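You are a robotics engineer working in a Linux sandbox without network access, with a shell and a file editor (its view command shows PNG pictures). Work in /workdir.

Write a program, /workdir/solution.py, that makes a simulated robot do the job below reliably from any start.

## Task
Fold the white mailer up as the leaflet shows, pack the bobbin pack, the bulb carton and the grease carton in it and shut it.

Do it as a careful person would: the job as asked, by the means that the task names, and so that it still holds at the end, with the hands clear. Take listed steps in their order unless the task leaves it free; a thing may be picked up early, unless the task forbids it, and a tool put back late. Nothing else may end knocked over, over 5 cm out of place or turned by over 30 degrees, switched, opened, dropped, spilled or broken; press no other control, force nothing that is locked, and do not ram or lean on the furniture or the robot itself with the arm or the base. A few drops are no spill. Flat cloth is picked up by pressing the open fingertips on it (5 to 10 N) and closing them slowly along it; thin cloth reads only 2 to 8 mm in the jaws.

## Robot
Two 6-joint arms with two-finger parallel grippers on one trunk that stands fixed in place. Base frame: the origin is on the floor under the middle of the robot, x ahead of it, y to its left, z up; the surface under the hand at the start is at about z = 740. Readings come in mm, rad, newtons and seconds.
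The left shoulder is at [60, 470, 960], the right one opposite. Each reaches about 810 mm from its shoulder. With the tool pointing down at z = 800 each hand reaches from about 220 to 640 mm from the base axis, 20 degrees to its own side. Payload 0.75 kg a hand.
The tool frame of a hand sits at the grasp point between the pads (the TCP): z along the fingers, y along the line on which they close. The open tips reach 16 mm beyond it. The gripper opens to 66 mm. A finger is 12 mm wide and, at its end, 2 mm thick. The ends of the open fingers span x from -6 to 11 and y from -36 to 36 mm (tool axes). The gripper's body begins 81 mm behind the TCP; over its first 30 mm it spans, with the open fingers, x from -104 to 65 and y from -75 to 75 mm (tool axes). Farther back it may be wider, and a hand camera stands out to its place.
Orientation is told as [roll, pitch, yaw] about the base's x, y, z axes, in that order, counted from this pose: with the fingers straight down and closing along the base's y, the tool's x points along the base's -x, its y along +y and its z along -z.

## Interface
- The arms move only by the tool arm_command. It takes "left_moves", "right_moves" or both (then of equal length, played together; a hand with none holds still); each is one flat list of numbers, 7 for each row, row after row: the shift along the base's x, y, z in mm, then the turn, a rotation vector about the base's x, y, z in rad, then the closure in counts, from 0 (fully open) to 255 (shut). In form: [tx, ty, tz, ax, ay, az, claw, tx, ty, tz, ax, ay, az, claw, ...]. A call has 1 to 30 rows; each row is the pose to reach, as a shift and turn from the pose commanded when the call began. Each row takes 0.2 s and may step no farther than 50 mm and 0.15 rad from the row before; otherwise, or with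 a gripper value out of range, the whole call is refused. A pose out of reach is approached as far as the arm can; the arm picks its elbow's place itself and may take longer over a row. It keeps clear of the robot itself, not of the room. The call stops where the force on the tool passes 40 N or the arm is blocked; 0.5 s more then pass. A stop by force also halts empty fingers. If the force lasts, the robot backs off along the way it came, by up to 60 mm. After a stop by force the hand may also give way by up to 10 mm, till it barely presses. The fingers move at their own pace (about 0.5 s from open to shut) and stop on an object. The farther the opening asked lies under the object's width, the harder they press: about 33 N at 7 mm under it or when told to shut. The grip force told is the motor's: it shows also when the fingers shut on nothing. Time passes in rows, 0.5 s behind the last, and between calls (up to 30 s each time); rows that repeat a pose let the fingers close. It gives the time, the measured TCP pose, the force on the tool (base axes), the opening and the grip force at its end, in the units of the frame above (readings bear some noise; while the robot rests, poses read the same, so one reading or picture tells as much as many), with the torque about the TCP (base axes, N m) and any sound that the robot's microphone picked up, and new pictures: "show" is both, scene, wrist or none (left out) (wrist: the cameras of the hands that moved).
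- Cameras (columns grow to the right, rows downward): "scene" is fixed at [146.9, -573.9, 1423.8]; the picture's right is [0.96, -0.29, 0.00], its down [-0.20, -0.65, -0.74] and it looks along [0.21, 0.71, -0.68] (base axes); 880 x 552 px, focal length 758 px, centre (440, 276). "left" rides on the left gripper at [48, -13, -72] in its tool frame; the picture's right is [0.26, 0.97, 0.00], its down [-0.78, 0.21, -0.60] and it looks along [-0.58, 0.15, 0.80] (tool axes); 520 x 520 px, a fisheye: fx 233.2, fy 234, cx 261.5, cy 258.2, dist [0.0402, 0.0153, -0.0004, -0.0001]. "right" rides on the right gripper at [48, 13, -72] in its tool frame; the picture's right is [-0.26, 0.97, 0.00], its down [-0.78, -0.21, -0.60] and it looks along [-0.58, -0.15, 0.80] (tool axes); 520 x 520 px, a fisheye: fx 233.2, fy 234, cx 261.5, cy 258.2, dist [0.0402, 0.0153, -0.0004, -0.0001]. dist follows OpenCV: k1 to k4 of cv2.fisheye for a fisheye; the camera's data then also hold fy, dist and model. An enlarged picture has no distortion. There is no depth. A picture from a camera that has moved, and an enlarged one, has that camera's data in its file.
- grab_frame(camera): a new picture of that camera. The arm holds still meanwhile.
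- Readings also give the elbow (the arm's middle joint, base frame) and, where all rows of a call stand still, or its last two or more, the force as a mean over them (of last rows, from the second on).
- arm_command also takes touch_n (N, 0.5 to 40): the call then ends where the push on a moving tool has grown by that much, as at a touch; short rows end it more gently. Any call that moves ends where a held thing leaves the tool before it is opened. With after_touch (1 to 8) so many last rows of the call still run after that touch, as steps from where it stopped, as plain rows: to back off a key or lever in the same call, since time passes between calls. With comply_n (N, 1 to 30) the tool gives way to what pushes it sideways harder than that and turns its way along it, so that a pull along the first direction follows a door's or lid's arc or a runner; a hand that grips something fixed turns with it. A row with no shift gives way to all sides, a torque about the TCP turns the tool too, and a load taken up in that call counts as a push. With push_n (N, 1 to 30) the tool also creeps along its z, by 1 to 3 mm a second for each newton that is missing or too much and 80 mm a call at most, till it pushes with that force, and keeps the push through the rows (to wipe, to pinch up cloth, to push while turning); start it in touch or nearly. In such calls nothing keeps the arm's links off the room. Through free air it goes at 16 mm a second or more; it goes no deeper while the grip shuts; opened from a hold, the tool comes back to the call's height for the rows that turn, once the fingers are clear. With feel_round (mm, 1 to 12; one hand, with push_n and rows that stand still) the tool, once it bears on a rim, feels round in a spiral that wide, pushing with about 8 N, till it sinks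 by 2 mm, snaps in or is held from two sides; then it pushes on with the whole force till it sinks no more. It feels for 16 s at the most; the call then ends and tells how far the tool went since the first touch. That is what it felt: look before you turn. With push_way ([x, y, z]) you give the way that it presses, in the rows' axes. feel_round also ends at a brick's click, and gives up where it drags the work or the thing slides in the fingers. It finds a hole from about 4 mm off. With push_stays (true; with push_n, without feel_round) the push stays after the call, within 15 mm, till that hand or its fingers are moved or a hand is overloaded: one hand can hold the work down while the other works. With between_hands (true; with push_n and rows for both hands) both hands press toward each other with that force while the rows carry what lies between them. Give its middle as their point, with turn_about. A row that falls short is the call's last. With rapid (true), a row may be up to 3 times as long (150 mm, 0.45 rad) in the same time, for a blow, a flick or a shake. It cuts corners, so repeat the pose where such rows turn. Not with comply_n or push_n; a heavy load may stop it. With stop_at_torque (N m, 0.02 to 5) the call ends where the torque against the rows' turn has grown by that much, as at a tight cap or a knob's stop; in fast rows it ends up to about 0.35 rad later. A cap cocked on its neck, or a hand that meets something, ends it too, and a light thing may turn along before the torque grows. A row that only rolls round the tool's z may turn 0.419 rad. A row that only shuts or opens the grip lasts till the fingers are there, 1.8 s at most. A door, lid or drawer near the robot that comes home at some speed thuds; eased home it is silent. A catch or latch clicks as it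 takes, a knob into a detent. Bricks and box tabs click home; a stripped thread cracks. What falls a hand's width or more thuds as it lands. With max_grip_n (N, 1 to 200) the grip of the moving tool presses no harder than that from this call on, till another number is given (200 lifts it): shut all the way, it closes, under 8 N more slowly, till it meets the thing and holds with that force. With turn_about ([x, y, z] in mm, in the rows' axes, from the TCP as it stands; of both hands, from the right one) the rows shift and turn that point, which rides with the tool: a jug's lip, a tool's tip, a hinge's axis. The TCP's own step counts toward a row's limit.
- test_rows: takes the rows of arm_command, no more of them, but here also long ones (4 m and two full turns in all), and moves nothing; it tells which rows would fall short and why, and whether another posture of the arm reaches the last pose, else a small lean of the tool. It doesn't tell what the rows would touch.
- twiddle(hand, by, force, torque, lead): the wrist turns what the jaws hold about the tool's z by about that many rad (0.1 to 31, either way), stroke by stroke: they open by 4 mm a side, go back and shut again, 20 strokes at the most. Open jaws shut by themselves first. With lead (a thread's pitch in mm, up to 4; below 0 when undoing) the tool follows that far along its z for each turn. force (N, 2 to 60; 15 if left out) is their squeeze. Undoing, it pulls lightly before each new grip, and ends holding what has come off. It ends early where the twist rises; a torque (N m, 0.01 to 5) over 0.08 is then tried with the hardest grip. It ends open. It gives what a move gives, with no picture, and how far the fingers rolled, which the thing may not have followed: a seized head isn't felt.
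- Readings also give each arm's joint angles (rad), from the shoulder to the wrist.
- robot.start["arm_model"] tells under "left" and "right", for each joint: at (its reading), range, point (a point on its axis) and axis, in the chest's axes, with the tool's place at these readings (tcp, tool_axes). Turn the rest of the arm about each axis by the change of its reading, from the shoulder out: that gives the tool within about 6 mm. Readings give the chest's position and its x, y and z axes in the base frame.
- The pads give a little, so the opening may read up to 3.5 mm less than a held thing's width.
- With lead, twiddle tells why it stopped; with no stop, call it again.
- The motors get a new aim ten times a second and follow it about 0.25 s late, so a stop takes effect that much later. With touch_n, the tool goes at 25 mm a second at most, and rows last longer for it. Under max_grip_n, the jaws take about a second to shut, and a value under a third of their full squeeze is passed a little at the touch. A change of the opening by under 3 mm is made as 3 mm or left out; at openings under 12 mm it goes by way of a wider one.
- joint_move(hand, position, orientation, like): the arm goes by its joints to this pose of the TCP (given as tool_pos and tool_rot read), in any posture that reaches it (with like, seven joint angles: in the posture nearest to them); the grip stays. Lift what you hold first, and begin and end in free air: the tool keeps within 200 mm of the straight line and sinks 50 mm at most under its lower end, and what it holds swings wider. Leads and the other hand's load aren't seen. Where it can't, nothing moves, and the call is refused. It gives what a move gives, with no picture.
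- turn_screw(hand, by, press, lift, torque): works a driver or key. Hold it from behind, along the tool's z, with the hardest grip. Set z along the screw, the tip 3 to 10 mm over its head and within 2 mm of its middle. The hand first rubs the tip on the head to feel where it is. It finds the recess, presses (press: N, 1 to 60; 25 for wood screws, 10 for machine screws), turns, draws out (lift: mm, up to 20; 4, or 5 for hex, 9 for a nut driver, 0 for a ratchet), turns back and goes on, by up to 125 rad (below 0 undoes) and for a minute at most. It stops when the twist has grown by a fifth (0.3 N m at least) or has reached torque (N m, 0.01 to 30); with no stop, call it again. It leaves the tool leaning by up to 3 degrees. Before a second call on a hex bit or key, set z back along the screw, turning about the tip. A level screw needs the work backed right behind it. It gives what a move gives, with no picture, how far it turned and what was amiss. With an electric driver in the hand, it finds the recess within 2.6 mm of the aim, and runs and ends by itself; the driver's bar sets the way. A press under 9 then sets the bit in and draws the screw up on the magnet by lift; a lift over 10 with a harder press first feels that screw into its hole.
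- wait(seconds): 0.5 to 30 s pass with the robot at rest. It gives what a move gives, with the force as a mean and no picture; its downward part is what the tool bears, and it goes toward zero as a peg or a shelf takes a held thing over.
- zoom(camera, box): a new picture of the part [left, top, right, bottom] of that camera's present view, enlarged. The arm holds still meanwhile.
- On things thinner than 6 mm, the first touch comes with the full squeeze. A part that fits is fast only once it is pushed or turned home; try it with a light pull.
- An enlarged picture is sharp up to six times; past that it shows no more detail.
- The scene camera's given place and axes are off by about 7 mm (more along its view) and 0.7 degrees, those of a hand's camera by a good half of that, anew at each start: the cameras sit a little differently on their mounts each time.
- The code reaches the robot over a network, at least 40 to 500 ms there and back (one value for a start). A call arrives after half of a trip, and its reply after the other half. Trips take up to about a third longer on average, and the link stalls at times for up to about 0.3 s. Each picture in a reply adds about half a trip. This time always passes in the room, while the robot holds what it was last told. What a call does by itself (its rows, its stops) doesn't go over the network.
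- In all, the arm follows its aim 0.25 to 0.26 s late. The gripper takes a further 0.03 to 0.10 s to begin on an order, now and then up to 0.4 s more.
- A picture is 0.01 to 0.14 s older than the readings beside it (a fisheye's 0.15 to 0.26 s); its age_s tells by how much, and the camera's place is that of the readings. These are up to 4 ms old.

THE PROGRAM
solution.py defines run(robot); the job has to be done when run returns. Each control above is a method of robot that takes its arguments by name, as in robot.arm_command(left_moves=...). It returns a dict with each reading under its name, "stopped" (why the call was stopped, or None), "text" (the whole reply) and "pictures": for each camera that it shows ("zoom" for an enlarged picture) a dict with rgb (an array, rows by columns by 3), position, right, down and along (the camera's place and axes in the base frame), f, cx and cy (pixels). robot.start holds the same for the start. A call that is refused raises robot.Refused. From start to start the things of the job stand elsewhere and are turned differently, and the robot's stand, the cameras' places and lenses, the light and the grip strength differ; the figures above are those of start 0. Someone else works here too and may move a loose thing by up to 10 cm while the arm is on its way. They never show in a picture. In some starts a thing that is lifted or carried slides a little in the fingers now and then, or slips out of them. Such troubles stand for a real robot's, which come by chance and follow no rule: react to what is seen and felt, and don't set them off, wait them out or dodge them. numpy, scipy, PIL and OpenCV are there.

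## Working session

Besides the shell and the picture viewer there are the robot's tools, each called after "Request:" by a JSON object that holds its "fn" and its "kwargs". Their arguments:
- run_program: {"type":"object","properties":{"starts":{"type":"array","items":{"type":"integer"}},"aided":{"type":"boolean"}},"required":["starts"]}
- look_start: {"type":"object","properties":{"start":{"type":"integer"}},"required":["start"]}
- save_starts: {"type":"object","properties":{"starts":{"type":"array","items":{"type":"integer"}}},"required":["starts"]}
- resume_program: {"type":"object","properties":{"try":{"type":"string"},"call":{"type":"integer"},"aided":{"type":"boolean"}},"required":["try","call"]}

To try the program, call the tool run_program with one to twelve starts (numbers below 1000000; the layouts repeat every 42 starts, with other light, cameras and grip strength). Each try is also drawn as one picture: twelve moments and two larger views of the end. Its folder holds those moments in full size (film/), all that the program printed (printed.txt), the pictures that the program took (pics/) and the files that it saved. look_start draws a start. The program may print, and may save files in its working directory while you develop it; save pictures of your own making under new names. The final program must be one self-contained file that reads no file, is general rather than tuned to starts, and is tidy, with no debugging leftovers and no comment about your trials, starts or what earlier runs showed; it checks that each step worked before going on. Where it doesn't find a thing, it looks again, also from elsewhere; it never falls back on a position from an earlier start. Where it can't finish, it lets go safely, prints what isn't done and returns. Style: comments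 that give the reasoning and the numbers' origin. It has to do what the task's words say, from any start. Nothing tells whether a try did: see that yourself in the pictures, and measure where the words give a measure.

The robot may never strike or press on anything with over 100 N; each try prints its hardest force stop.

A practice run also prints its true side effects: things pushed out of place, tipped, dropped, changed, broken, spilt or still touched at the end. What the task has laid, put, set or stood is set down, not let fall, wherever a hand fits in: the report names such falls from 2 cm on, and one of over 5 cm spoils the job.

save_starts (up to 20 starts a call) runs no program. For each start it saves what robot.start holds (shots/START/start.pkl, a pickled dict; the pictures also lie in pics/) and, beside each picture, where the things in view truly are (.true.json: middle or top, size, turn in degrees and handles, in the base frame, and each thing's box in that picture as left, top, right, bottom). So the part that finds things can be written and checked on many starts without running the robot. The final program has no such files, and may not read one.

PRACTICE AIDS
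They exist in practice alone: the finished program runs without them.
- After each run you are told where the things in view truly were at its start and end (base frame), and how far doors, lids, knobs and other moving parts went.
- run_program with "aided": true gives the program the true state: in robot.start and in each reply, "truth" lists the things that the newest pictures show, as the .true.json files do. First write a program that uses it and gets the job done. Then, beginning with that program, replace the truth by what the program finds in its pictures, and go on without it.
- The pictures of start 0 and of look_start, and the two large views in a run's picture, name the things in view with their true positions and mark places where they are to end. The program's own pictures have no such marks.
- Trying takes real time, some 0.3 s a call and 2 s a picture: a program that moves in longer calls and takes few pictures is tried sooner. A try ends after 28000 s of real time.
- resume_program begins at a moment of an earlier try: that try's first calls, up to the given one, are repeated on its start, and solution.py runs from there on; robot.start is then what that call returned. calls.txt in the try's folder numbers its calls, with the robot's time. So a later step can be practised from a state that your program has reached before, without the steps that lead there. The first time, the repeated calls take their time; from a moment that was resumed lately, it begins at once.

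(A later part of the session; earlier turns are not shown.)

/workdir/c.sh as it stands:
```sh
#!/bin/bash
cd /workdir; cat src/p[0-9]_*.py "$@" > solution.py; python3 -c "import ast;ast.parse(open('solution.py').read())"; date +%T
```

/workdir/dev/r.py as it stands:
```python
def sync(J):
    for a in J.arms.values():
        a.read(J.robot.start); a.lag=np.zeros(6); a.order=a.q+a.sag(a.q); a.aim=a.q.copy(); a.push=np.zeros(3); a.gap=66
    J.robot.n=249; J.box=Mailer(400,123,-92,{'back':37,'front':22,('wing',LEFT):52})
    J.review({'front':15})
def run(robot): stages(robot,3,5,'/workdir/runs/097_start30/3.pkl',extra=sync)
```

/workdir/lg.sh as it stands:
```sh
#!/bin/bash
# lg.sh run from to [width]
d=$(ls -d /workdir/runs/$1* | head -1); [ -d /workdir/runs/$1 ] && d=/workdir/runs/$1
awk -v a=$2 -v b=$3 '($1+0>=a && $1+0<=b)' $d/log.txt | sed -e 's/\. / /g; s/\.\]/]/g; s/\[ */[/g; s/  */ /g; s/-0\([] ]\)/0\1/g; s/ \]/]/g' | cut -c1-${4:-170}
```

Request:
{"fn": "resume_program", "kwargs": {"try": "097_start30", "call": 249, "aided": true}}

```text
start 30: the program ran to its end; ended at 977 s after 77 calls; force stops 0; side effects: none; picture: runs/098_start30/film.png
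truly, at the start (base frame, mm): white mailer middle [350.0, 214.0, 741.0], turned -76.0 degrees; bobbin pack middle [334.0, -58.0, 748.0], turned 115.0 degrees; white mailer inside top [354.0, 215.0, 743.0], turned -76.0 degrees; bulb carton middle [472.0, -35.0, 753.0], turned 45.0 degrees; grease carton middle [454.0, -134.0, 750.0], turned -124.0 degrees; white mailer front wall middle [272.0, 194.0, 741.0], turned to 0.0 degrees (shut 90.0, open 0.0); white mailer right front ear middle [299.0, 94.0, 741.0], turned to -0.0 degrees (shut 90.0, open 0.0); white mailer right outer wall middle [378.0, 108.0, 741.0], turned to -0.0 degrees (shut 90.0, open 0.0); white mailer right wall top middle [385.0, 79.0, 741.0], turned to 0.0 degrees (shut 90.0, open 0.0); white mailer back wall middle [428.0, 235.0, 741.0], turned to -0.0 degrees (shut 90.0, open 0.0); white mailer left front ear middle [248.0, 295.0, 741.0], turned to -0.0 degrees (shut 90.0, open 0.0); white mailer left outer wall middle [323.0, 321.0, 741.0], turned to -0.0 degrees (shut 90.0, open 0.0); white mailer right back ear middle [453.0, 134.0, 741.0], turned to 0.0 degrees (shut 90.0, open 0.0); white mailer right inner wall middle [392.0, 51.0, 741.0], turned to 0.0 degrees (shut 90.0, open 0.0); white mailer left wall top middle [315.0, 350.0, 741.0], turned to 0.0 degrees (shut 90.0, open 0.0); white mailer left back ear middle [401.0, 334.0, 741.0], turned to 0.0 degrees (shut 90.0, open 0.0)
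truly, at the end (base frame, mm): white mailer middle [320.0, 122.0, 742.0], turned -87.0 degrees; bobbin pack middle [537.0, -85.0, 748.0], turned 135.0 degrees; white mailer inside top [324.0, 122.0, 743.0], turned -87.0 degrees; bulb carton middle [298.0, -145.0, 753.0], turned -90.0 degrees; grease carton middle [454.0, -134.0, 750.0], turned -124.0 degrees; white mailer right wall top middle [327.0, -18.0, 742.0], turned to 1.3 degrees (shut 90.0, open 0.0); white mailer right outer wall middle [326.0, 12.0, 741.0], turned to -0.0 degrees (shut 90.0, open 0.0); white mailer right inner wall middle [329.0, -47.0, 742.0], turned to -0.1 degrees (shut 90.0, open 0.0); white mailer right front ear middle [266.0, 16.0, 766.0], turned to -8.4 degrees (shut 90.0, open 0.0); white mailer right back ear middle [393.0, 22.0, 763.0], turned to -5.3 degrees (shut 90.0, open 0.0); white mailer left lid wing middle [408.0, 210.0, 842.0], turned to 51.1 degrees (shut 90.0, open 0.0); white mailer left back ear middle [381.0, 228.0, 764.0], turned to 0.0 degrees (shut 90.0, open 0.0); white mailer right lid wing middle [430.0, 36.0, 835.0], turned to 0.1 degrees (shut 90.0, open 0.0); white mailer front wall middle [265.0, 119.0, 768.0], turned to 86.2 degrees (shut 90.0, open 0.0); white mailer back wall middle [387.0, 125.0, 765.0], turned to 61.4 degrees (shut 90.0, open 0.0); white mailer left inner wall middle [312.0, 291.0, 742.0], turned to 0.5 degrees (shut 90.0, open 0.0)
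truly, parts that move: white mailer front wall turns from 90 (shut) to 0 (open) degrees: 0 at the start, 0 to 145.6 on the way, 86.2 at the end; white mailer right front ear turns from 90 (shut) to 0 (open) degrees: -0 at the start, -20.9 to 1.4 on the way, -8.4 at the end; white mailer right outer wall turns from 90 (shut) to 0 (open) degrees: -0 at the start, -6.2 to 2.4 on the way, -0 at the end; white mailer right wall top turns from 90 (shut) to 0 (open) degrees: 0 at the start, -3.3 to 1.4 on the way, 1.3 at the end; white mailer back wall turns from 90 (shut) to 0 (open) degrees: -0 at the start, -0 to 111.7 on the way, 61.4 at the end; white mailer left front ear turns from 90 (shut) to 0 (open) degrees: -0 at the start, -20.9 to 0.1 on the way, -8.5 at the end; white mailer left outer wall turns from 90 (shut) to 0 (open) degrees: -0 at the start, -0 to 0.8 on the way, -0 at the end; white mailer right back ear turns from 90 (shut) to 0 (open) degrees: 0 at the start, -16 to 0.2 on the way, -5.3 at the end
326 4:296 5:326 front86 back61 feL-8 wL51 feR-8 beR-5
```

```bash
cd /workdir && ./lg.sh 098_start30 249 300 130 | grep -v lookout
```

```text
264 review r[132.9 -10.9 106.9] g60 F[3 -3 2] [7 9 5] t31 front17 back32 lid-2 wL51
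265 review r[124.6 0.6 91.9] g66 F[0 0 3] [7 9 5] t31 front17 back32 lid-2 wL51
266 JUMP white mailer [-6 -1 -29] to [407.0, 132.0, 741.0]
266 review r[125.2 2.3 6] g66 F[6 -5 5] [1 8 6] t0 front17 back33 wL51
267 unhold r[123.7 3.7 66.7] g66 F[0 0 -5] [1 8 6] t0 front17 back34 wL51
272 FIND bobbin pack [533.1 -88.1 134] err [-3.9 -3.1] local [223.5 121.2 8]
272 FIND grease carton [450.1 -136.8 54.4] err [-3.9 -2.8] local [266.2 34.8 10]
272 FIND bulb carton [294.3 -143.2 87.8] err [-3.7 1.8] local [265.7 -121.6 13]
249 SEE review err [-1.1 -1.8 0] 
272 == 3 the front wall
273 drag r[125.9 -5.8 61.1] g64 F[6 -8 2] [1 2 0] t0 front17 back34 wL51
274 drag r[122.7 0 55.1] g64 F[7 -9 2] [1 2 0] t0 front17 back34 wL51
274 SEE drag err [1.5 -1.2 -0.3] 
276 hold r[123.9 2.3 17.3] g64 F[1 -1 3] [-2 1 0] t0 front17 back34 wL51
277 hold r[125 1.8 4.5] g64 F[2 -3 17] [-2 1 0] t0 front17 back34 wL51
278 drag r[137.9 -14.7 4.4] g64 F[-6 14 18] [-1 -12 -7] t0 front17 back34 wL51
279 drag r[138.2 -15.3 4.6] g64 F[-6 13 17] [-1 -13 -7] t0 front17 back34 wL51
280 drag r[138.5 -16 4.7] g64 F[-7 13 18] [-1 -13 -7] t0 front17 back34 wL51
281 drag r[138.5 -16.1 4.7] g64 F[-2 11 20] [-1 -13 -7] t0 front17 back34 wL51
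282 drag r[138.4 -16.2 4.7] g64 F[-2 12 21] [-1 -13 -7] t0 front17 back34 wL51
283 drag r[128.5 4.2 4.7] g64 F[-6 3 15] [1 -1 0] t0 front17 back34 wL51
284 unhold r[134.1 0.4 49.2] g64 F[-1 3 -5] [-2 -6 0] t0 front17 back34 wL51
284 SEE drag err [2.7 -1.8 -0.8] 
286 hold r[127.4 -0.7 11.9] g64 F[0 1 4] [-3 2 1] t0 front17 back34 wL51
287 hold r[125.3 1.9 4.5] g65 F[2 -2 22] [-3 2 0] t0 front17 back34 wL51
288 front_wall l[0.7 -102.6 89.7] g23 F[-8 -5 0] [-3 2 0] t0 front17 back34 wL51
289 front_wall l[36.6 -102.8 36] g29 F[-9 -4 2] [-3 2 0] t0 front17 back34 wL51
290 front_wall l[31.9 -100.4 9.1] g29 F[2 1 3] [-3 2 0] t0 front17 back34 wL51
291 front_wall l[43.2 -12.2 32] g31 F[-16 -20 18] [0 0 -1] t0 front137 back34 wL51 feR-8
293 front_wall l[35.5 -75.3 75.4] g29 F[9 7 -2] [1 0 -1] t0 front87 back34 feL-8 wL51 feR-8
293 SEE front_wall err [-0.4 -1.5 -0.1] 
296 unhold r[126.1 4.8 23.4] g66 F[-4 3 -6] [-1 0 0] t0 front87 back34 feL-8 wL51 feR-8
296 == 4 lifting the back wall
297 withdraw l[-142 -84.9 144.5] g50 F[6 8 -1] [-1 0 0] t0 front87 back34 feL-8 wL51 feR-8
298 withdraw l[-265.7 -91 190.9] g65 F[2 9 1] [-1 0 0] t0 front87 back34 feL-8 wL51 feR-8
299 drag r[123.2 2.5 57.2] g66 F[-8 6 -6] [-1 0 0] t0 front87 back34 feL-8 wL51 feR-8
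299 SEE drag err [1.7 -0.8 -0.5] 
```

```bash
cd /workdir && echo 'def run(robot): stages(robot)' > dev/r.py && ./c.sh dev/d2.py dev/r.py && timeout 300 python3 tmp/dry.py 5 11 2>&1 | tail -8
```

```text
13:32:30
5 270 25s  | 5:press_back_wall:l lim7 8:lock_wall:r room-7 9:lock_wall:l room-5 13:fold_wing:r lim6 16:tuck:l lim6
11 289 28s  | 5:press_back_wall:l lim8 7:ear:r lim10 8:roll_wall:r room-3 8:lock_wall:r room-10 9:lock_wall:l room-6 13:fold_wing:r lim8 16:tuck:l lim6
```

Request:
{"fn": "run_program", "kwargs": {"starts": [5,11,15,16,17,18], "aided": true}}

```text
start 5: the program ran to its end; ended at 1880 s after 595 calls; force stops 0; side effects: none; picture: runs/099_start5/film.png
truly, at the start (base frame, mm): white mailer middle [348.0, 119.0, 741.0], turned -56.0 degrees; bobbin pack middle [428.0, -160.0, 748.0], turned 151.0 degrees; white mailer inside top [351.0, 121.0, 743.0], turned -56.0 degrees; bulb carton middle [538.0, -129.0, 753.0], turned 167.0 degrees; grease carton middle [291.0, -260.0, 750.0], turned 28.0 degrees; white mailer back wall middle [414.0, 164.0, 741.0], turned to -0.0 degrees (shut 90.0, open 0.0); white mailer left back ear middle [355.0, 249.0, 741.0], turned to 0.0 degrees (shut 90.0, open 0.0); white mailer lid middle [480.0, 208.0, 741.0], turned to -0.0 degrees (shut 90.0, open 0.0); white mailer left outer wall middle [286.0, 210.0, 741.0], turned to -0.0 degrees (shut 90.0, open 0.0); white mailer right back ear middle [471.0, 78.0, 741.0], turned to 0.0 degrees (shut 90.0, open 0.0); white mailer left lid wing middle [429.0, 284.0, 741.0], turned to 0.0 degrees (shut 90.0, open 0.0); white mailer right outer wall middle [409.0, 28.0, 741.0], turned to -0.0 degrees (shut 90.0, open 0.0); white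 mailer front wall middle [281.0, 74.0, 741.0], turned to 0.0 degrees (shut 90.0, open 0.0); white mailer left wall top middle [269.0, 234.0, 741.0], turned to 0.0 degrees (shut 90.0, open 0.0); white mailer right lid wing middle [532.0, 133.0, 741.0], turned to 0.0 degrees (shut 90.0, open 0.0); white mailer right wall top middle [426.0, 3.0, 741.0], turned to 0.0 degrees (shut 90.0, open 0.0)
truly, at the end (base frame, mm): white mailer middle [369.0, 17.0, 741.0], turned -84.0 degrees; white mailer right wall top middle [377.0, -63.0, 795.0], turned to 87.1 degrees (shut 90.0, open 0.0); white mailer right outer wall middle [377.0, -67.0, 768.0], turned to 89.5 degrees (shut 90.0, open 0.0); white mailer right inner wall middle [377.0, -59.0, 769.0], turned to 92.1 degrees (shut 90.0, open 0.0); white mailer right lid wing middle [376.0, -55.0, 773.0], turned to 90.5 degrees (shut 90.0, open 0.0); white mailer lid middle [369.0, 17.0, 792.0], turned to 91.3 degrees (shut 90.0, open 0.0); white mailer front wall middle [314.0, 11.0, 768.0], turned to 89.2 degrees (shut 90.0, open 0.0); white mailer tuck flap middle [317.0, 11.0, 767.0], turned to 88.3 degrees (shut 90.0, open 0.0); white mailer left wall top middle [360.0, 96.0, 795.0], turned to 87.1 degrees (shut 90.0, open 0.0); white mailer left outer wall middle [360.0, 100.0, 768.0], turned to 89.5 degrees (shut 90.0, open 0.0); white mailer left inner wall middle [361.0, 93.0, 769.0], turned to 92.2 degrees (shut 90.0, open 0.0); white mailer left lid wing middle [361.0, 88.0, 773.0], turned to 90.0 degrees (shut 90.0, open 0.0); white mailer back wall middle [422.0, 22.0, 768.0], turned to 91.3 degrees (shut 90.0, open 0.0)
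truly, parts that move: white mailer back wall turns from 90 (shut) to 0 (open) degrees: -0 at the start, -0 to 146.9 on the way, 91.3 at the end; white mailer left back ear turns from 90 (shut) to 0 (open) degrees: 0 at the start, -25.3 to 143.9 on the way, 89.5 at the end; white mailer lid turns from 90 (shut) to 0 (open) degrees: -0 at the start, -1.3 to 91.3 on the way, 91.3 at the end; white mailer left outer wall turns from 90 (shut) to 0 (open) degrees: -0 at the start, -0.2 to 90.5 on the way, 89.5 at the end; white mailer right back ear turns from 90 (shut) to 0 (open) degrees: 0 at the start, -25.3 to 148.9 on the way, 89.5 at the end; white mailer left lid wing turns from 90 (shut) to 0 (open) degrees: 0 at the start, -16.4 to 150.8 on the way, 90 at the end; white mailer right outer wall turns from 90 (shut) to 0 (open) degrees: -0 at the start, -0.2 to 90.5 on the way, 89.5 at the end; white mailer front wall turns from 90 (shut) to 0 (open) degrees: 0 at the start, 0 to 145.5 on the way, 89.2 at the end
51   cal [345.7 116.1 -56.1] [-2.3 -2.9 -0.1] 0.56 [18]
123   cal [316.3 115.8 -86.6] [-0.7 -1.2 -0.6] 0.56 [18, 14]
595 1:60 2:132 3:177 4:217 5:248 6:266 7:302 8:327 9:368 10:416 11:442 12:464 13:485 14:519 15:538 16:557 17:591 front89 back91 lid91 flap88 feL90 beL90 oL90 tL87 iL92 wL90 feR90 beR90 oR90 tR87 iR92 wR90

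start 11: the program ran to its end; ended at 1799 s after 634 calls; force stops 0; side effects: none; picture: runs/099_start11/film.png
truly, at the start (base frame, mm): white mailer middle [322.0, 234.0, 741.0], turned -99.0 degrees; bobbin pack middle [287.0, -69.0, 748.0], turned 11.0 degrees; white mailer inside top [326.0, 233.0, 743.0], turned -99.0 degrees; bulb carton middle [322.0, -170.0, 753.0], turned 150.0 degrees; grease carton middle [399.0, -109.0, 750.0], turned -22.0 degrees; white mailer right outer wall middle [305.0, 125.0, 741.0], turned to -0.0 degrees (shut 90.0, open 0.0); white mailer right wall top middle [301.0, 95.0, 741.0], turned to 0.0 degrees (shut 90.0, open 0.0); white mailer right front ear middle [228.0, 143.0, 741.0], turned to -0.0 degrees (shut 90.0, open 0.0); white mailer front wall middle [243.0, 246.0, 741.0], turned to 0.0 degrees (shut 90.0, open 0.0); white mailer right back ear middle [385.0, 120.0, 741.0], turned to 0.0 degrees (shut 90.0, open 0.0); white mailer back wall middle [402.0, 222.0, 741.0], turned to -0.0 degrees (shut 90.0, open 0.0); white mailer right inner wall middle [297.0, 67.0, 741.0], turned to 0.0 degrees (shut 90.0, open 0.0); white mailer left outer wall middle [338.0, 343.0, 741.0], turned to -0.0 degrees (shut 90.0, open 0.0); white mailer right lid wing middle [467.0, 120.0, 741.0], turned to 0.0 degrees (shut 90.0, open 0.0); white mailer left front ear middle [259.0, 348.0, 741.0], turned to -0.0 degrees (shut 90.0, open 0.0); white mailer lid middle [480.0, 210.0, 741.0], turned to -0.0 degrees (shut 90.0, open 0.0)
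truly, at the end (base frame, mm): white mailer middle [359.0, 16.0, 741.0], turned -84.0 degrees; white mailer right wall top middle [367.0, -64.0, 795.0], turned to 86.2 degrees (shut 90.0, open 0.0); white mailer right outer wall middle [368.0, -67.0, 768.0], turned to 89.5 degrees (shut 90.0, open 0.0); white mailer right inner wall middle [367.0, -60.0, 769.0], turned to 93.0 degrees (shut 90.0, open 0.0); white mailer right lid wing middle [367.0, -56.0, 773.0], turned to 89.2 degrees (shut 90.0, open 0.0); white mailer lid middle [360.0, 16.0, 792.0], turned to 91.4 degrees (shut 90.0, open 0.0); white mailer left wall top middle [351.0, 96.0, 795.0], turned to 84.8 degrees (shut 90.0, open 0.0); white mailer front wall middle [305.0, 10.0, 768.0], turned to 89.3 degrees (shut 90.0, open 0.0); white mailer tuck flap middle [308.0, 11.0, 767.0], turned to 88.1 degrees (shut 90.0, open 0.0); white mailer left outer wall middle [351.0, 99.0, 768.0], turned to 89.5 degrees (shut 90.0, open 0.0); white mailer left inner wall middle [351.0, 92.0, 769.0], turned to 94.4 degrees (shut 90.0, open 0.0); white mailer left lid wing middle [352.0, 88.0, 773.0], turned to 89.4 degrees (shut 90.0, open 0.0); white mailer back wall middle [412.0, 21.0, 768.0], turned to 91.1 degrees (shut 90.0, open 0.0); mailer leaflet middle [710.0, 182.0, 873.0], turned -85.0 degrees
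truly, parts that move: white mailer right outer wall turns from 90 (shut) to 0 (open) degrees: -0 at the start, -0.2 to 90.5 on the way, 89.5 at the end; white mailer right wall top turns from 90 (shut) to 0 (open) degrees: 0 at the start, -1 to 93.2 on the way, 86.2 at the end; white mailer right front ear turns from 90 (shut) to 0 (open) degrees: -0 at the start, -24.6 to 137.3 on the way, 89.5 at the end; white mailer front wall turns from 90 (shut) to 0 (open) degrees: 0 at the start, 0 to 147 on the way, 89.3 at the end; white mailer right back ear turns from 90 (shut) to 0 (open) degrees: 0 at the start, -26.8 to 142.8 on the way, 89.5 at the end; white mailer back wall turns from 90 (shut) to 0 (open) degrees: -0 at the start, -0 to 147.4 on the way, 91.1 at the end; white mailer right inner wall turns from 90 (shut) to 0 (open) degrees: 0 at the start, 0 to 109.4 on the way, 93 at the end; white mailer left outer wall turns from 90 (shut) to 0 (open) degrees: -0 at the start, -0.2 to 90.1 on the way, 89.5 at the end
49   cal [321.1 235.  -98.3] [-0.9  1.   0.7] 0.63 [18]
143   cal [313.9 117.3 -88.4] [-0.1  1.3  0.6] 0.7 [18, 14]
634 1:58 2:152 3:198 4:250 5:282 6:300 7:335 8:360 9:405 10:452 11:472 12:491 13:518 14:554 15:577 16:596 17:630 front89 back91 lid91 flap88 feL90 beL90 oL90 tL85 iL94 wL89 feR90 beR90 oR90 tR86 iR93 wR89

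start 15: the program ran to its end; ended at 1873 s after 671 calls; force stops 0; side effects: none; picture: runs/099_start15/film.png
truly, at the start (base frame, mm): white mailer middle [375.0, 184.0, 741.0], turned -81.0 degrees; bobbin pack middle [523.0, -56.0, 748.0], turned 122.0 degrees; white mailer inside top [379.0, 185.0, 743.0], turned -81.0 degrees; bulb carton middle [486.0, -162.0, 753.0], turned 113.0 degrees; grease carton middle [394.0, -100.0, 750.0], turned 121.0 degrees; white mailer back wall middle [455.0, 197.0, 741.0], turned to -0.0 degrees (shut 90.0, open 0.0); white mailer front wall middle [296.0, 171.0, 741.0], turned to 0.0 degrees (shut 90.0, open 0.0); white mailer right outer wall middle [393.0, 75.0, 741.0], turned to -0.0 degrees (shut 90.0, open 0.0); white mailer right back ear middle [470.0, 94.0, 741.0], turned to 0.0 degrees (shut 90.0, open 0.0); white mailer right front ear middle [314.0, 69.0, 741.0], turned to -0.0 degrees (shut 90.0, open 0.0); white mailer right wall top middle [398.0, 46.0, 741.0], turned to 0.0 degrees (shut 90.0, open 0.0); white mailer left outer wall middle [358.0, 293.0, 741.0], turned to -0.0 degrees (shut 90.0, open 0.0); white mailer right inner wall middle [402.0, 17.0, 741.0], turned to 0.0 degrees (shut 90.0, open 0.0); white mailer left back ear middle [437.0, 299.0, 741.0], turned to 0.0 degrees (shut 90.0, open 0.0); white mailer left front ear middle [281.0, 274.0, 741.0], turned to -0.0 degrees (shut 90.0, open 0.0); white mailer left wall top middle [353.0, 322.0, 741.0], turned to 0.0 degrees (shut 90.0, open 0.0)
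truly, at the end (base frame, mm): white mailer middle [356.0, 24.0, 741.0], turned -83.0 degrees; white mailer inside top [360.0, 25.0, 743.0], turned -83.0 degrees; white mailer right wall top middle [366.0, -55.0, 795.0], turned to 86.6 degrees (shut 90.0, open 0.0); white mailer right outer wall middle [366.0, -59.0, 768.0], turned to 89.5 degrees (shut 90.0, open 0.0); white mailer right inner wall middle [365.0, -52.0, 769.0], turned to 92.6 degrees (shut 90.0, open 0.0); white mailer right lid wing middle [365.0, -47.0, 773.0], turned to 91.5 degrees (shut 90.0, open 0.0); white mailer left wall top middle [346.0, 104.0, 795.0], turned to 88.3 degrees (shut 90.0, open 0.0); white mailer lid middle [356.0, 24.0, 792.0], turned to 91.3 degrees (shut 90.0, open 0.0); white mailer left outer wall middle [345.0, 107.0, 768.0], turned to 89.5 degrees (shut 90.0, open 0.0); white mailer front wall middle [302.0, 17.0, 768.0], turned to 89.3 degrees (shut 90.0, open 0.0); white mailer tuck flap middle [305.0, 18.0, 767.0], turned to 88.2 degrees (shut 90.0, open 0.0); white mailer left inner wall middle [346.0, 100.0, 769.0], turned to 90.9 degrees (shut 90.0, open 0.0); white mailer left lid wing middle [347.0, 96.0, 773.0], turned to 89.7 degrees (shut 90.0, open 0.0); white mailer back wall middle [409.0, 31.0, 768.0], turned to 91.2 degrees (shut 90.0, open 0.0)
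truly, parts that move: white mailer back wall turns from 90 (shut) to 0 (open) degrees: -0 at the start, -0.1 to 149.2 on the way, 91.2 at the end; white mailer front wall turns from 90 (shut) to 0 (open) degrees: 0 at the start, 0 to 147.5 on the way, 89.3 at the end; white mailer right outer wall turns from 90 (shut) to 0 (open) degrees: -0 at the start, -0.2 to 90.5 on the way, 89.5 at the end; white mailer right back ear turns from 90 (shut) to 0 (open) degrees: 0 at the start, -32.4 to 145.5 on the way, 89.5 at the end; white mailer right front ear turns from 90 (shut) to 0 (open) degrees: -0 at the start, -26.2 to 140.9 on the way, 89.5 at the end; white mailer right wall top turns from 90 (shut) to 0 (open) degrees: 0 at the start, -1.1 to 96.6 on the way, 86.6 at the end; white mailer left outer wall turns from 90 (shut) to 0 (open) degrees: -0 at the start, -0.2 to 90.5 on the way, 89.5 at the end; white mailer right inner wall turns from 90 (shut) to 0 (open) degrees: 0 at the start, 0 to 109.1 on the way, 92.6 at the end
52   cal [377.8 181.9 -81. ] [ 2.8 -2.1 -0. ] 0.67 [18]
148   cal [321.4 114.2 -85.9] [ 3.4 -1.8  0.1] 0.81 [18, 14]
671 1:61 2:157 3:206 4:261 5:290 6:307 7:344 8:369 9:412 10:460 11:480 12:498 13:544 14:576 15:599 16:633 17:667 front89 back91 lid91 flap88 feL90 beL90 oL90 tL88 iL91 wL90 feR90 beR90 oR90 tR87 iR93 wR92

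start 16: the program ran to its end; ended at 1561 s after 554 calls; force stops 0; side effects: parcel front is still touched; picture: runs/099_start16/film.png
truly, at the start (base frame, mm): white mailer middle [266.0, 178.0, 741.0], turned -87.0 degrees; bobbin pack middle [482.0, -83.0, 748.0], turned 7.0 degrees; white mailer inside top [270.0, 178.0, 743.0], turned -87.0 degrees; bulb carton middle [283.0, -160.0, 753.0], turned -14.0 degrees; grease carton middle [396.0, -179.0, 750.0], turned 144.0 degrees; white mailer back wall middle [346.0, 182.0, 741.0], turned to -0.0 degrees (shut 90.0, open 0.0); white mailer lid middle [425.0, 186.0, 741.0], turned to -0.0 degrees (shut 90.0, open 0.0); white mailer left lid wing middle [421.0, 277.0, 741.0], turned to 0.0 degrees (shut 90.0, open 0.0); white mailer left back ear middle [339.0, 285.0, 741.0], turned to 0.0 degrees (shut 90.0, open 0.0); white mailer right lid wing middle [431.0, 95.0, 741.0], turned to 0.0 degrees (shut 90.0, open 0.0); white mailer right back ear middle [350.0, 79.0, 741.0], turned to 0.0 degrees (shut 90.0, open 0.0); white mailer tuck flap middle [500.0, 190.0, 741.0], turned to -0.0 degrees (shut 90.0, open 0.0); white mailer left outer wall middle [260.0, 288.0, 741.0], turned to -0.0 degrees (shut 90.0, open 0.0); white mailer right outer wall middle [272.0, 68.0, 741.0], turned to -0.0 degrees (shut 90.0, open 0.0); white mailer right inner wall middle [275.0, 9.0, 741.0], turned to 0.0 degrees (shut 90.0, open 0.0); white mailer left wall top middle [259.0, 318.0, 741.0], turned to 0.0 degrees (shut 90.0, open 0.0)
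truly, at the end (base frame, mm): white mailer middle [372.0, 100.0, 741.0], turned -92.0 degrees; bobbin pack middle [485.0, -219.0, 748.0], turned 120.0 degrees; white mailer inside top [376.0, 100.0, 743.0], turned -92.0 degrees; bulb carton middle [283.0, -160.0, 753.0], turned -14.0 degrees; grease carton middle [396.0, -179.0, 750.0], turned 144.0 degrees; white mailer front wall middle [317.0, 102.0, 768.0], turned to 87.0 degrees (shut 90.0, open 0.0); white mailer left front ear middle [343.0, 183.0, 768.0], turned to 86.0 degrees (shut 90.0, open 0.0); white mailer right lid wing middle [431.0, 7.0, 848.0], turned to -0.1 degrees (shut 90.0, open 0.0); white mailer right front ear middle [337.0, 18.0, 768.0], turned to 81.5 degrees (shut 90.0, open 0.0); white mailer right inner wall middle [368.0, -32.0, 775.0], turned to 1.5 degrees (shut 90.0, open 0.0); white mailer right back ear middle [402.0, 18.0, 769.0], turned to 86.3 degrees (shut 90.0, open 0.0); white mailer left back ear middle [407.0, 182.0, 769.0], turned to 82.2 degrees (shut 90.0, open 0.0); white mailer left outer wall middle [375.0, 210.0, 742.0], turned to 1.0 degrees (shut 90.0, open 0.0); white mailer right outer wall middle [369.0, -10.0, 742.0], turned to 1.2 degrees (shut 90.0, open 0.0); white mailer right wall top middle [368.0, -36.0, 746.0], turned to 93.5 degrees (shut 90.0, open 0.0); white mailer lid middle [434.0, 98.0, 847.0], turned to 0.9 degrees (shut 90.0, open 0.0)
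truly, parts that move: white mailer back wall turns from 90 (shut) to 0 (open) degrees: -0 at the start, -0 to 148.2 on the way, 85.2 at the end; white mailer lid turns from 90 (shut) to 0 (open) degrees: -0 at the start, -1 to 6.5 on the way, 0.9 at the end; white mailer left lid wing turns from 90 (shut) to 0 (open) degrees: 0 at the start, 0 to 89.2 on the way, 41.5 at the end; white mailer left back ear turns from 90 (shut) to 0 (open) degrees: 0 at the start, -27.8 to 140.8 on the way, 82.2 at the end; white mailer right lid wing turns from 90 (shut) to 0 (open) degrees: 0 at the start, -1.7 to 0.5 on the way, -0.1 at the end; white mailer right back ear turns from 90 (shut) to 0 (open) degrees: 0 at the start, -27.8 to 145.8 on the way, 86.3 at the end; white mailer tuck flap turns from 90 (shut) to 0 (open) degrees: -0 at the start, -0 to 0.1 on the way, 0 at the end; white mailer left outer wall turns from 90 (shut) to 0 (open) degrees: -0 at the start, -0.2 to 5.9 on the way, 1 at the end
52   cal [264.4 176.1 -86.8] [-1.6 -1.9  0.2] 0.44 [18]
148   cal [312.3 113.  -86.4] [-0.7 -1.   0.6] 0.47 [18, 14]
406 Trying again: the side wall's tabs have not clicked.
461 Trying again: the side wall's tabs have not clicked.
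496 Trying again: the mailer has moved.
554 UNFINISHED the side wall's tabs have not clicked
554 1:61 2:157 3:204 4:257 5:285 6:303 7:340 8:365 front87 back85 feL86 beL82 tL3 wL42 feR82 beR86 tR94

start 17: the program ran to its end; ended at 1833 s after 646 calls; force stops 0; side effects: none; picture: runs/099_start17/film.png
truly, at the start (base frame, mm): white mailer middle [420.0, 167.0, 741.0], turned -74.0 degrees; bobbin pack middle [442.0, -207.0, 748.0], turned -23.0 degrees; white mailer inside top [423.0, 168.0, 743.0], turned -74.0 degrees; bulb carton middle [549.0, -39.0, 753.0], turned -167.0 degrees; grease carton middle [313.0, -82.0, 750.0], turned 68.0 degrees; white mailer front wall middle [343.0, 144.0, 741.0], turned to 0.0 degrees (shut 90.0, open 0.0); white mailer left front ear middle [315.0, 244.0, 741.0], turned to -0.0 degrees (shut 90.0, open 0.0); white mailer right front ear middle [373.0, 45.0, 741.0], turned to -0.0 degrees (shut 90.0, open 0.0); white mailer left outer wall middle [389.0, 272.0, 741.0], turned to -0.0 degrees (shut 90.0, open 0.0); white mailer right inner wall middle [467.0, 5.0, 741.0], turned to 0.0 degrees (shut 90.0, open 0.0); white mailer left wall top middle [380.0, 301.0, 741.0], turned to 0.0 degrees (shut 90.0, open 0.0); white mailer right wall top middle [459.0, 33.0, 741.0], turned to 0.0 degrees (shut 90.0, open 0.0); white mailer left inner wall middle [372.0, 329.0, 741.0], turned to 0.0 degrees (shut 90.0, open 0.0); white mailer right outer wall middle [451.0, 61.0, 741.0], turned to -0.0 degrees (shut 90.0, open 0.0); white mailer back wall middle [497.0, 190.0, 741.0], turned to -0.0 degrees (shut 90.0, open 0.0); white mailer left back ear middle [467.0, 288.0, 741.0], turned to 0.0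 degrees (shut 90.0, open 0.0)
truly, at the end (base frame, mm): white mailer middle [366.0, 17.0, 741.0], turned -84.0 degrees; white mailer right wall top middle [375.0, -62.0, 795.0], turned to 86.2 degrees (shut 90.0, open 0.0); white mailer right outer wall middle [376.0, -66.0, 768.0], turned to 89.5 degrees (shut 90.0, open 0.0); white mailer right inner wall middle [375.0, -59.0, 769.0], turned to 93.0 degrees (shut 90.0, open 0.0); white mailer right lid wing middle [374.0, -53.0, 773.0], turned to 92.0 degrees (shut 90.0, open 0.0); white mailer left wall top middle [357.0, 97.0, 795.0], turned to 87.6 degrees (shut 90.0, open 0.0); white mailer lid middle [367.0, 17.0, 792.0], turned to 91.3 degrees (shut 90.0, open 0.0); white mailer front wall middle [312.0, 11.0, 768.0], turned to 89.2 degrees (shut 90.0, open 0.0); white mailer tuck flap middle [315.0, 12.0, 767.0], turned to 88.2 degrees (shut 90.0, open 0.0); white mailer left outer wall middle [357.0, 100.0, 768.0], turned to 89.5 degrees (shut 90.0, open 0.0); white mailer left inner wall middle [358.0, 93.0, 769.0], turned to 91.6 degrees (shut 90.0, open 0.0); white mailer left lid wing middle [358.0, 89.0, 773.0], turned to 88.8 degrees (shut 90.0, open 0.0); white mailer back wall middle [419.0, 23.0, 768.0], turned to 91.2 degrees (shut 90.0, open 0.0)
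truly, parts that move: white mailer front wall turns from 90 (shut) to 0 (open) degrees: 0 at the start, 0 to 144.9 on the way, 89.2 at the end; white mailer left front ear turns from 90 (shut) to 0 (open) degrees: -0 at the start, -18.8 to 143.3 on the way, 89.5 at the end; white mailer right front ear turns from 90 (shut) to 0 (open) degrees: -0 at the start, -18.8 to 137.5 on the way, 89.5 at the end; white mailer left outer wall turns from 90 (shut) to 0 (open) degrees: -0 at the start, -0.1 to 90.5 on the way, 89.5 at the end; white mailer right inner wall turns from 90 (shut) to 0 (open) degrees: 0 at the start, 0 to 109.4 on the way, 93 at the end; white mailer left wall top turns from 90 (shut) to 0 (open) degrees: 0 at the start, 0 to 98.5 on the way, 87.6 at the end; white mailer right wall top turns from 90 (shut) to 0 (open) degrees: 0 at the start, -1.1 to 89.9 on the way, 86.2 at the end; white mailer left inner wall turns from 90 (shut) to 0 (open) degrees: 0 at the start, -0.1 to 109 on the way, 91.6 at the end
51   cal [418.3 168.9 -73.2] [-1.7  1.9  0.8] 0.7 [18]
157   cal [312.6 118.4 -85.7] [-0.4  2.4  0.3] 0.75 [18, 14]
646 1:60 2:166 3:230 4:267 5:297 6:314 7:351 8:375 9:416 10:463 11:481 12:512 13:533 14:571 15:591 16:610 17:642 front89 back91 lid91 flap88 feL90 beL90 oL90 tL88 iL92 wL89 feR90 beR90 oR90 tR86 iR93 wR92

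start 18: the program ran to its end; ended at 1965 s after 634 calls; force stops 0; side effects: none; picture: runs/099_start18/film.png
truly, at the start (base frame, mm): white mailer middle [345.0, 162.0, 741.0], turned -96.0 degrees; bobbin pack middle [448.0, -149.0, 748.0], turned -95.0 degrees; white mailer inside top [349.0, 161.0, 743.0], turned -96.0 degrees; bulb carton middle [333.0, -109.0, 753.0], turned -10.0 degrees; grease carton middle [487.0, -42.0, 750.0], turned 46.0 degrees; white mailer left outer wall middle [356.0, 271.0, 741.0], turned to -0.0 degrees (shut 90.0, open 0.0); white mailer left back ear middle [434.0, 256.0, 741.0], turned to 0.0 degrees (shut 90.0, open 0.0); white mailer left wall top middle [360.0, 301.0, 741.0], turned to 0.0 degrees (shut 90.0, open 0.0); white mailer back wall middle [425.0, 153.0, 741.0], turned to -0.0 degrees (shut 90.0, open 0.0); white mailer left front ear middle [277.0, 273.0, 741.0], turned to -0.0 degrees (shut 90.0, open 0.0); white mailer front wall middle [265.0, 171.0, 741.0], turned to 0.0 degrees (shut 90.0, open 0.0); white mailer left inner wall middle [363.0, 330.0, 741.0], turned to 0.0 degrees (shut 90.0, open 0.0); white mailer right inner wall middle [326.0, -6.0, 741.0], turned to 0.0 degrees (shut 90.0, open 0.0); white mailer left lid wing middle [514.0, 235.0, 741.0], turned to 0.0 degrees (shut 90.0, open 0.0); white mailer lid middle [503.0, 145.0, 741.0], turned to -0.0 degrees (shut 90.0, open 0.0); white mailer right wall top middle [330.0, 23.0, 741.0], turned to 0.0 degrees (shut 90.0, open 0.0)
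truly, at the end (base frame, mm): white mailer middle [369.0, 9.0, 741.0], turned -86.0 degrees; white mailer right wall top middle [375.0, -71.0, 795.0], turned to 88.0 degrees (shut 90.0, open 0.0); white mailer right outer wall middle [375.0, -74.0, 768.0], turned to 89.5 degrees (shut 90.0, open 0.0); white mailer right inner wall middle [374.0, -67.0, 769.0], turned to 91.2 degrees (shut 90.0, open 0.0); white mailer right lid wing middle [374.0, -63.0, 773.0], turned to 89.8 degrees (shut 90.0, open 0.0); white mailer lid middle [369.0, 9.0, 792.0], turned to 91.4 degrees (shut 90.0, open 0.0); white mailer front wall middle [315.0, 5.0, 768.0], turned to 89.3 degrees (shut 90.0, open 0.0); white mailer tuck flap middle [318.0, 5.0, 767.0], turned to 88.1 degrees (shut 90.0, open 0.0); white mailer left wall top middle [363.0, 89.0, 795.0], turned to 80.7 degrees (shut 90.0, open 0.0); white mailer left outer wall middle [363.0, 92.0, 768.0], turned to 89.5 degrees (shut 90.0, open 0.0); white mailer left inner wall middle [363.0, 85.0, 770.0], turned to 98.4 degrees (shut 90.0, open 0.0); white mailer back wall middle [422.0, 13.0, 768.0], turned to 91.2 degrees (shut 90.0, open 0.0); white mailer left lid wing middle [364.0, 81.0, 773.0], turned to 88.8 degrees (shut 90.0, open 0.0)
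truly, parts that move: white mailer left outer wall turns from 90 (shut) to 0 (open) degrees: -0 at the start, -0.2 to 90.5 on the way, 89.5 at the end; white mailer left back ear turns from 90 (shut) to 0 (open) degrees: 0 at the start, -26.8 to 140.6 on the way, 89.5 at the end; white mailer left wall top turns from 90 (shut) to 0 (open) degrees: 0 at the start, 0 to 99.1 on the way, 80.7 at the end; white mailer back wall turns from 90 (shut) to 0 (open) degrees: -0 at the start, -0.1 to 147.3 on the way, 91.2 at the end; white mailer left front ear turns from 90 (shut) to 0 (open) degrees: -0 at the start, -21.3 to 144.1 on the way, 89.5 at the end; white mailer front wall turns from 90 (shut) to 0 (open) degrees: 0 at the start, 0 to 145.8 on the way, 89.3 at the end; white mailer left inner wall turns from 90 (shut) to 0 (open) degrees: 0 at the start, 0 to 109.1 on the way, 98.4 at the end; white mailer right inner wall turns from 90 (shut) to 0 (open) degrees: 0 at the start, 0 to 109.2 on the way, 91.2 at the end
50   cal [338.6 166.7 -95.6] [-6.4  4.7  0.4] 0.56 [18]
154   cal [317.9 112.  -87.1] [-5.1  5.   0.9] 0.59 [18, 14]
634 1:59 2:163 3:210 4:261 5:292 6:309 7:346 8:371 9:412 10:463 11:483 12:501 13:523 14:555 15:576 16:596 17:630 front89 back91 lid91 flap88 feL90 beL90 oL90 tL81 iL98 wL89 feR90 beR90 oR90 tR88 iR91 wR90
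```

```bash
cd /workdir && ./lg.sh 099_start16 365 412 200 | sed -E 's/ (front|feL|beL|wL)[-0-9]+//g'
```

```text
365 unhold l[-124.7 -2.3 33.1] g66 F[1 4 -6] [-2 1 1] t0 back80 feR82 beR86
365 == 8 the right side wall
366 withdraw r[287.8 -42.2 156.3] g54 F[-7 7 0] [-2 1 1] t0 back80 feR82 beR86
367 withdraw r[365.6 -51.2 190] g66 F[-5 7 1] [-2 1 1] t0 back80 feR82 beR86
368 grab l[-57.7 -54.7 78.9] g30 F[-4 -5 4] [-2 1 1] t0 back80 feR82 beR86
368 SEE grab err [-0.3 -1.1 -0.5] 
370 grab l[-30.3 -57 38.9] g30 F[-5 -4 4] [0 1 0] t0 back80 feR82 beR86
371 grab l[-31 -57.7 38.4] g30 F[5 4 -2] [0 1 0] t0 back80 feR82 beR86
372 grab l[-33.8 -58.3 38] g30 F[3 3 -6] [0 1 0] t0 back80 feR82 beR86
373 grab l[-32.6 -55 39.3] g30 F[-2 1 -3] [0 1 0] t0 back80 feR82 beR86
374 grab l[-31.4 -58.6 39.2] g30 F[-4 -4 -2] [0 1 0] t0 back80 feR82 beR86
375 grab l[-30 -54.7 40.3] g2 F[0 -1 4] [0 0 0] t0 back79 feR81 beR86
376 square_lid l[-31 -55.8 39.5] g2 F[1 -2 9] [-1 1 0] t0 back79 feR81 beR86
377 square_lid r[167.6 58 153.8] g57 F[6 -9 1] [-1 1 0] t0 back79 feR81 beR86
378 square_lid r[136.1 78.8 147] g57 F[8 -10 2] [-1 1 0] t0 back79 feR81 beR86
379 square_lid r[88.6 72.1 110.9] g2 F[9 -10 2] [0 1 0] t0 back80 feR81 beR86
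380 square_lid r[88 49.1 112.5] g2 F[-8 10 -4] [0 1 0] t0 back91 lid2 feR81 beR86
381 square_lid r[135.8 45.4 146.8] g40 F[-8 9 -4] [0 1 0] t0 back89 feR81 beR86
381 SEE square_lid err [2.4 -0.2 -1.1] 
383 square_lid l[-29.6 -57.5 39.6] g2 F[0 -1 2] [-1 0 1] t0 back89 feR81 beR86
384 carry l[-29.5 -57.7 47.3] g2 F[4 3 -6] [-1 0 1] t4 back88 feR81 beR86
385 carry l[-32.4 -60.1 39.6] g2 F[-3 -2 5] [-4 4 2] t0 back87 feR81 beR86
386 roll_wall r[216.4 -2.2 101.4] g8 F[-6 7 -4] [-4 4 2] t0 back87 feR81 beR86
387 roll_wall r[235.5 -15.3 92] g0 F[-6 7 -4] [-4 4 2] t0 back87 feR81 beR86
387 SEE roll_wall err [-1.2 -2.1 -1] 
389 roll_wall l[-40.1 -55.2 60.8] g2 F[4 6 0] [-2 10 0] t7 back84 feR81 beR86
390 roll_wall r[206.8 -14.5 33.1] g0 F[4 -5 4] [-2 11 0] t7 back84 feR81 beR86
391 roll_wall r[175.7 -14 37.2] g0 F[6 -6 4] [-2 11 0] t7 back84 feR81 beR86
392 JUMP white mailer [6 -12 -7] to [371.0, 110.0, 742.0]
392 roll_wall l[-27.6 -50.6 46.5] g2 F[-6 -5 16] r[152.3 -13.8 52.2] g0 F[0 1 -5] [4 -1 1] t0 back84 feR81 beR86
393 roll_wall r[111.9 -19 60.7] g58 F[10 -6 2] [4 -1 1] t0 back84 feR81 beR86
394 roll_wall r[73.3 -18.6 11.6] g29 F[14 -6 3] [4 -2 0] t0 back84 feR83 beR86
395 lock_wall r[82 -17.5 10] g2 F[-16 8 -1] [4 -2 0] t0 back84 feR90 beR86
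396 lock_wall r[81.7 -17.4 9.9] g2 F[-13 5 1] [4 -2 0] t0 back84 feR90 beR86
397 lock_wall r[81.9 -17.4 9.7] g2 F[-12 6 10] [4 -2 0] t0 back84 feR90 beR86
398 lock_wall r[82.2 -17.3 9.4] g2 F[-12 6 19] [4 -2 0] t0 back84 feR90 beR86
399 lock_wall r[82.4 -17.4 9] g2 F[-7 3 25] [4 -2 0] t0 back84 feR90 beR86
400 lock_wall r[83.9 -17.1 8.3] g3 F[3 -2 11] [4 -2 0] t0 back84 feR88 beR86
401 lock_wall r[83.8 -17 8.4] g2 F[-12 4 1] [4 -2 0] t0 back84 feR88 beR86
402 lock_wall r[82.9 -29.7 66.8] g29 F[-12 6 -3] [4 -3 0] t0 back84 feR82 beR86
403 lock_wall r[78.5 -17.2 67.4] g0 F[-2 1 3] [4 -3 0] t0 back84 feR82 beR86
404 lock_wall r[78.5 -18.4 66.1] g0 F[17 -10 0] [4 -3 0] t0 back84 feR82 beR86
405 lock_wall r[87.5 -22.4 30.4] g0 F[-3 2 3] [4 -3 0] t0 back84 feR61 beR86
406 lock_wall r[77.6 -16.4 92.4] g0 F[-2 1 -5] [4 -3 0] t0 back84 feR66 beR86
406 PRINT Trying again: the side wall's tabs have not clicked.
407 let_go l[-25.6 -50.1 46.4] g2 F[-4 -3 8] [5 -3 0] t0 back84 feR66 beR86
408 let_go l[-56.8 -56.2 76] g30 F[4 5 -6] [4 -3 0] t0 back84 feR66 beR86
409 get_clear l[-57.3 -56.2 76] g30 F[3 3 -3] [4 -3 0] t0 back84 feR66 beR86
410 get_clear l[-89.8 -58.2 124.3] g30 F[5 6 -4] [4 -3 0] t0 back83 feR66 beR86
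411 get_clear r[75.9 -15.6 97.9] g0 F[-2 1 -4] [4 -3 0] t0 back83 feR66 beR86
412 get_clear r[77.2 -16.3 131.3] g0 F[6 -3 -3] [4 -3 0] t0 back83 feR66 beR86
412 SEE review err [-0.5 -0.6 0] feR82/66 oR69/1 tR20/1 iR60/0
```

```bash
cd /workdir && ./lg.sh 099_start18 438 460 220 | sed -E 's/ (front|feR|beR|wR|oR|tR|iR|feL|beL|back)[-0-9]+//g'; echo; ./lg.sh 099_start17 392 410 220 | sed -E 's/ (front|feL|beL|wL)[-0-9]+//g'
```

```text
438 roll_wall l[-235 -15.9 89.6] g0 F[2 4 -2] [-2 2 0] t0
438 SEE roll_wall err [0.4 2.3 0] wL-4/1
440 JUMP white mailer [-3 -1 25] to [384.0, 55.0, 767.0]
440 roll_wall r[42.9 -58.5 57.6] g2 F[-7 5 -6] [-3 -3 1] t12
441 roll_wall l[-208.9 -13.6 32.9] g0 F[-2 -4 5] [-3 -4 1] t12
442 roll_wall l[-174.9 -13.6 38.2] g0 F[-2 -2 -5] [-3 -4 1] t12
443 JUMP white mailer [3 2 -25] to [387.0, 56.0, 743.0]
443 roll_wall l[-153.7 -12.5 50.3] g0 F[-2 -1 -6] r[35.3 -55.5 39.1] g2 F[0 3 10] [0 -2 1] t1 oL36 tL9 iL8
444 roll_wall l[-111 -17.8 61.1] g58 F[-7 -5 2] [-1 -2 1] t5 oL90 tL5 iL4
445 roll_wall l[-67.6 -19 13.1] g29 F[-6 -4 4] [0 -5 0] t0 oL90 tL99 iL58
446 lock_wall l[-72.9 -23.3 13.8] g20 F[10 3 0] [-3 -1 1] t1 oL89 tL84 iL82
447 lock_wall l[-78.2 -23.8 14.1] g9 F[4 1 -6] [-3 -1 1] t1 oL90 tL71 iL109
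448 lock_wall l[-77.9 -23.7 13.4] g9 F[1 1 6] [-4 -1 1] t0 oL90 tL72 iL108
449 lock_wall l[-77.9 -23.8 13.3] g9 F[2 2 8] [-4 -1 1] t0 oL90 tL72 iL108
450 lock_wall l[-77.8 -23.9 12.9] g9 F[3 3 18] [-4 -1 1] t0 oL90 tL74 iL106
451 ! click, click 
451 lock_wall l[-77.9 -23.9 11.9] g9 F[1 1 21] [-4 -1 1] t0 oL90 tL80 iL100
452 lock_wall l[-78.1 -24 12.4] g9 F[0 1 0] [-4 -1 1] t0 oL90 tL80 iL100
453 lock_wall l[-79 -35 70.1] g30 F[1 0 -6] [-4 -1 1] t0 oL90 tL80 iL99
454 lock_wall l[-77.2 -19.5 67.8] g0 F[2 0 3] [-4 -1 1] t0 oL90 tL80 iL99
455 lock_wall l[-78.5 -18 64.7] g0 F[-7 -7 2] [-4 -1 1] t0 oL90 tL80 iL99
456 lock_wall l[-80.4 -19.1 55.7] g0 F[3 3 21] [-4 -1 1] t0 oL90 tL80 iL99
457 lock_wall l[-77.8 -16.5 92.8] g0 F[0 -1 -5] [-4 -1 1] t0 oL90 tL80 iL99
458 withdraw l[-263.4 -23 176.6] g51 F[4 8 -1] [-4 -1 1] t0 oL90 tL80 iL99
459 withdraw l[-319.9 -26.7 190.7] g64 F[3 8 0] [-4 -1 1] t0 oL90 tL80 iL99
460 carry r[34.3 -60 39.5] g2 F[-8 6 -6] [-5 -2 1] t0 oL90 tL80 iL99

392 carry l[-34 -55.6 45.8] g2 F[3 4 -6] [0 2 0] t3 back88 feR81 beR85
393 carry l[-32.6 -56.3 39.4] g2 F[-1 -2 6] [-1 1 -1] t0 back87 feR81 beR85
394 roll_wall r[215.9 -4.1 103] g8 F[-4 4 -3] [0 1 0] t0 back87 feR81 beR85
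395 roll_wall r[235.1 -15 89.7] g0 F[-4 6 -4] [0 1 0] t0 back87 feR81 beR85
395 SEE roll_wall err [-1.2 -2.3 -0.4]/89
397 JUMP white mailer [0 1 27] to [371.0, 108.0, 769.0]
397 roll_wall l[-42.8 -54.4 61.1] g2 F[5 4 -5] [1 3 -1] t12 back86 oL5 tL2 feR81 beR85
398 roll_wall r[208.2 -14.6 31.6] g0 F[5 -5 4] [1 3 -1] t12 back86 oL5 tL2 feR81 beR85
399 roll_wall r[177.5 -12.9 38] g0 F[7 -7 3] [1 4 -1] t12 back86 oL5 tL2 feR81 beR85
400 JUMP white mailer [3 -2 -27] to [374.0, 107.0, 742.0]
400 roll_wall l[-34.2 -51.4 39.3] g2 F[-3 -3 6] r[153.9 -11.4 51.5] g0 F[2 -2 -5] [4 2 -1] t0 back86 tL2 feR83 beR85 oR38 tR8 iR8
401 roll_wall r[112.6 -15.1 61.7] g58 F[10 -5 2] [3 1 -1] t3 back86 feR90 beR90 oR90 tR5 iR4
402 roll_wall r[70.2 -17.6 15.2] g30 F[13 -5 4] [4 1 -1] t0 back84 feR90 beR90 oR90 tR90 iR65
403 lock_wall r[79.4 -21.2 12.1] g13 F[-14 5 0] [2 -1 -1] t0 back84 feR89 beR89 oR90 tR70 iR104
404 lock_wall r[81.8 -21.1 12.4] g8 F[-1 -1 -6] [2 -2 -1] t0 back84 feR90 beR90 oR90 tR71 iR109
405 lock_wall r[81.6 -20.9 12] g8 F[-8 3 0] [2 -1 -1] t0 back84 feR90 beR90 oR90 tR71 iR109
406 lock_wall r[81.7 -20.6 11.9] g8 F[-7 3 12] [2 -1 -1] t0 back84 feR90 beR90 oR90 tR71 iR109
407 lock_wall r[81.9 -20.8 12.1] g8 F[-7 4 17] [2 -1 -1] t0 back84 feR90 beR90 oR90 tR72 iR108
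408 ! click, click 
408 lock_wall r[82.1 -21 11.1] g9 F[0 0 22] [2 -2 -1] t0 back86 feR90 beR89 oR90 tR80 iR100
409 lock_wall r[82.1 -21.5 11] g9 F[4 -2 0] [2 -2 -1] t0 back87 feR90 beR90 oR90 tR80 iR100
410 lock_wall r[84.6 -31.7 69.3] g30 F[-9 5 -4] [1 -2 -1] t0 back88 feR90 beR90 oR90 tR80 iR99
```

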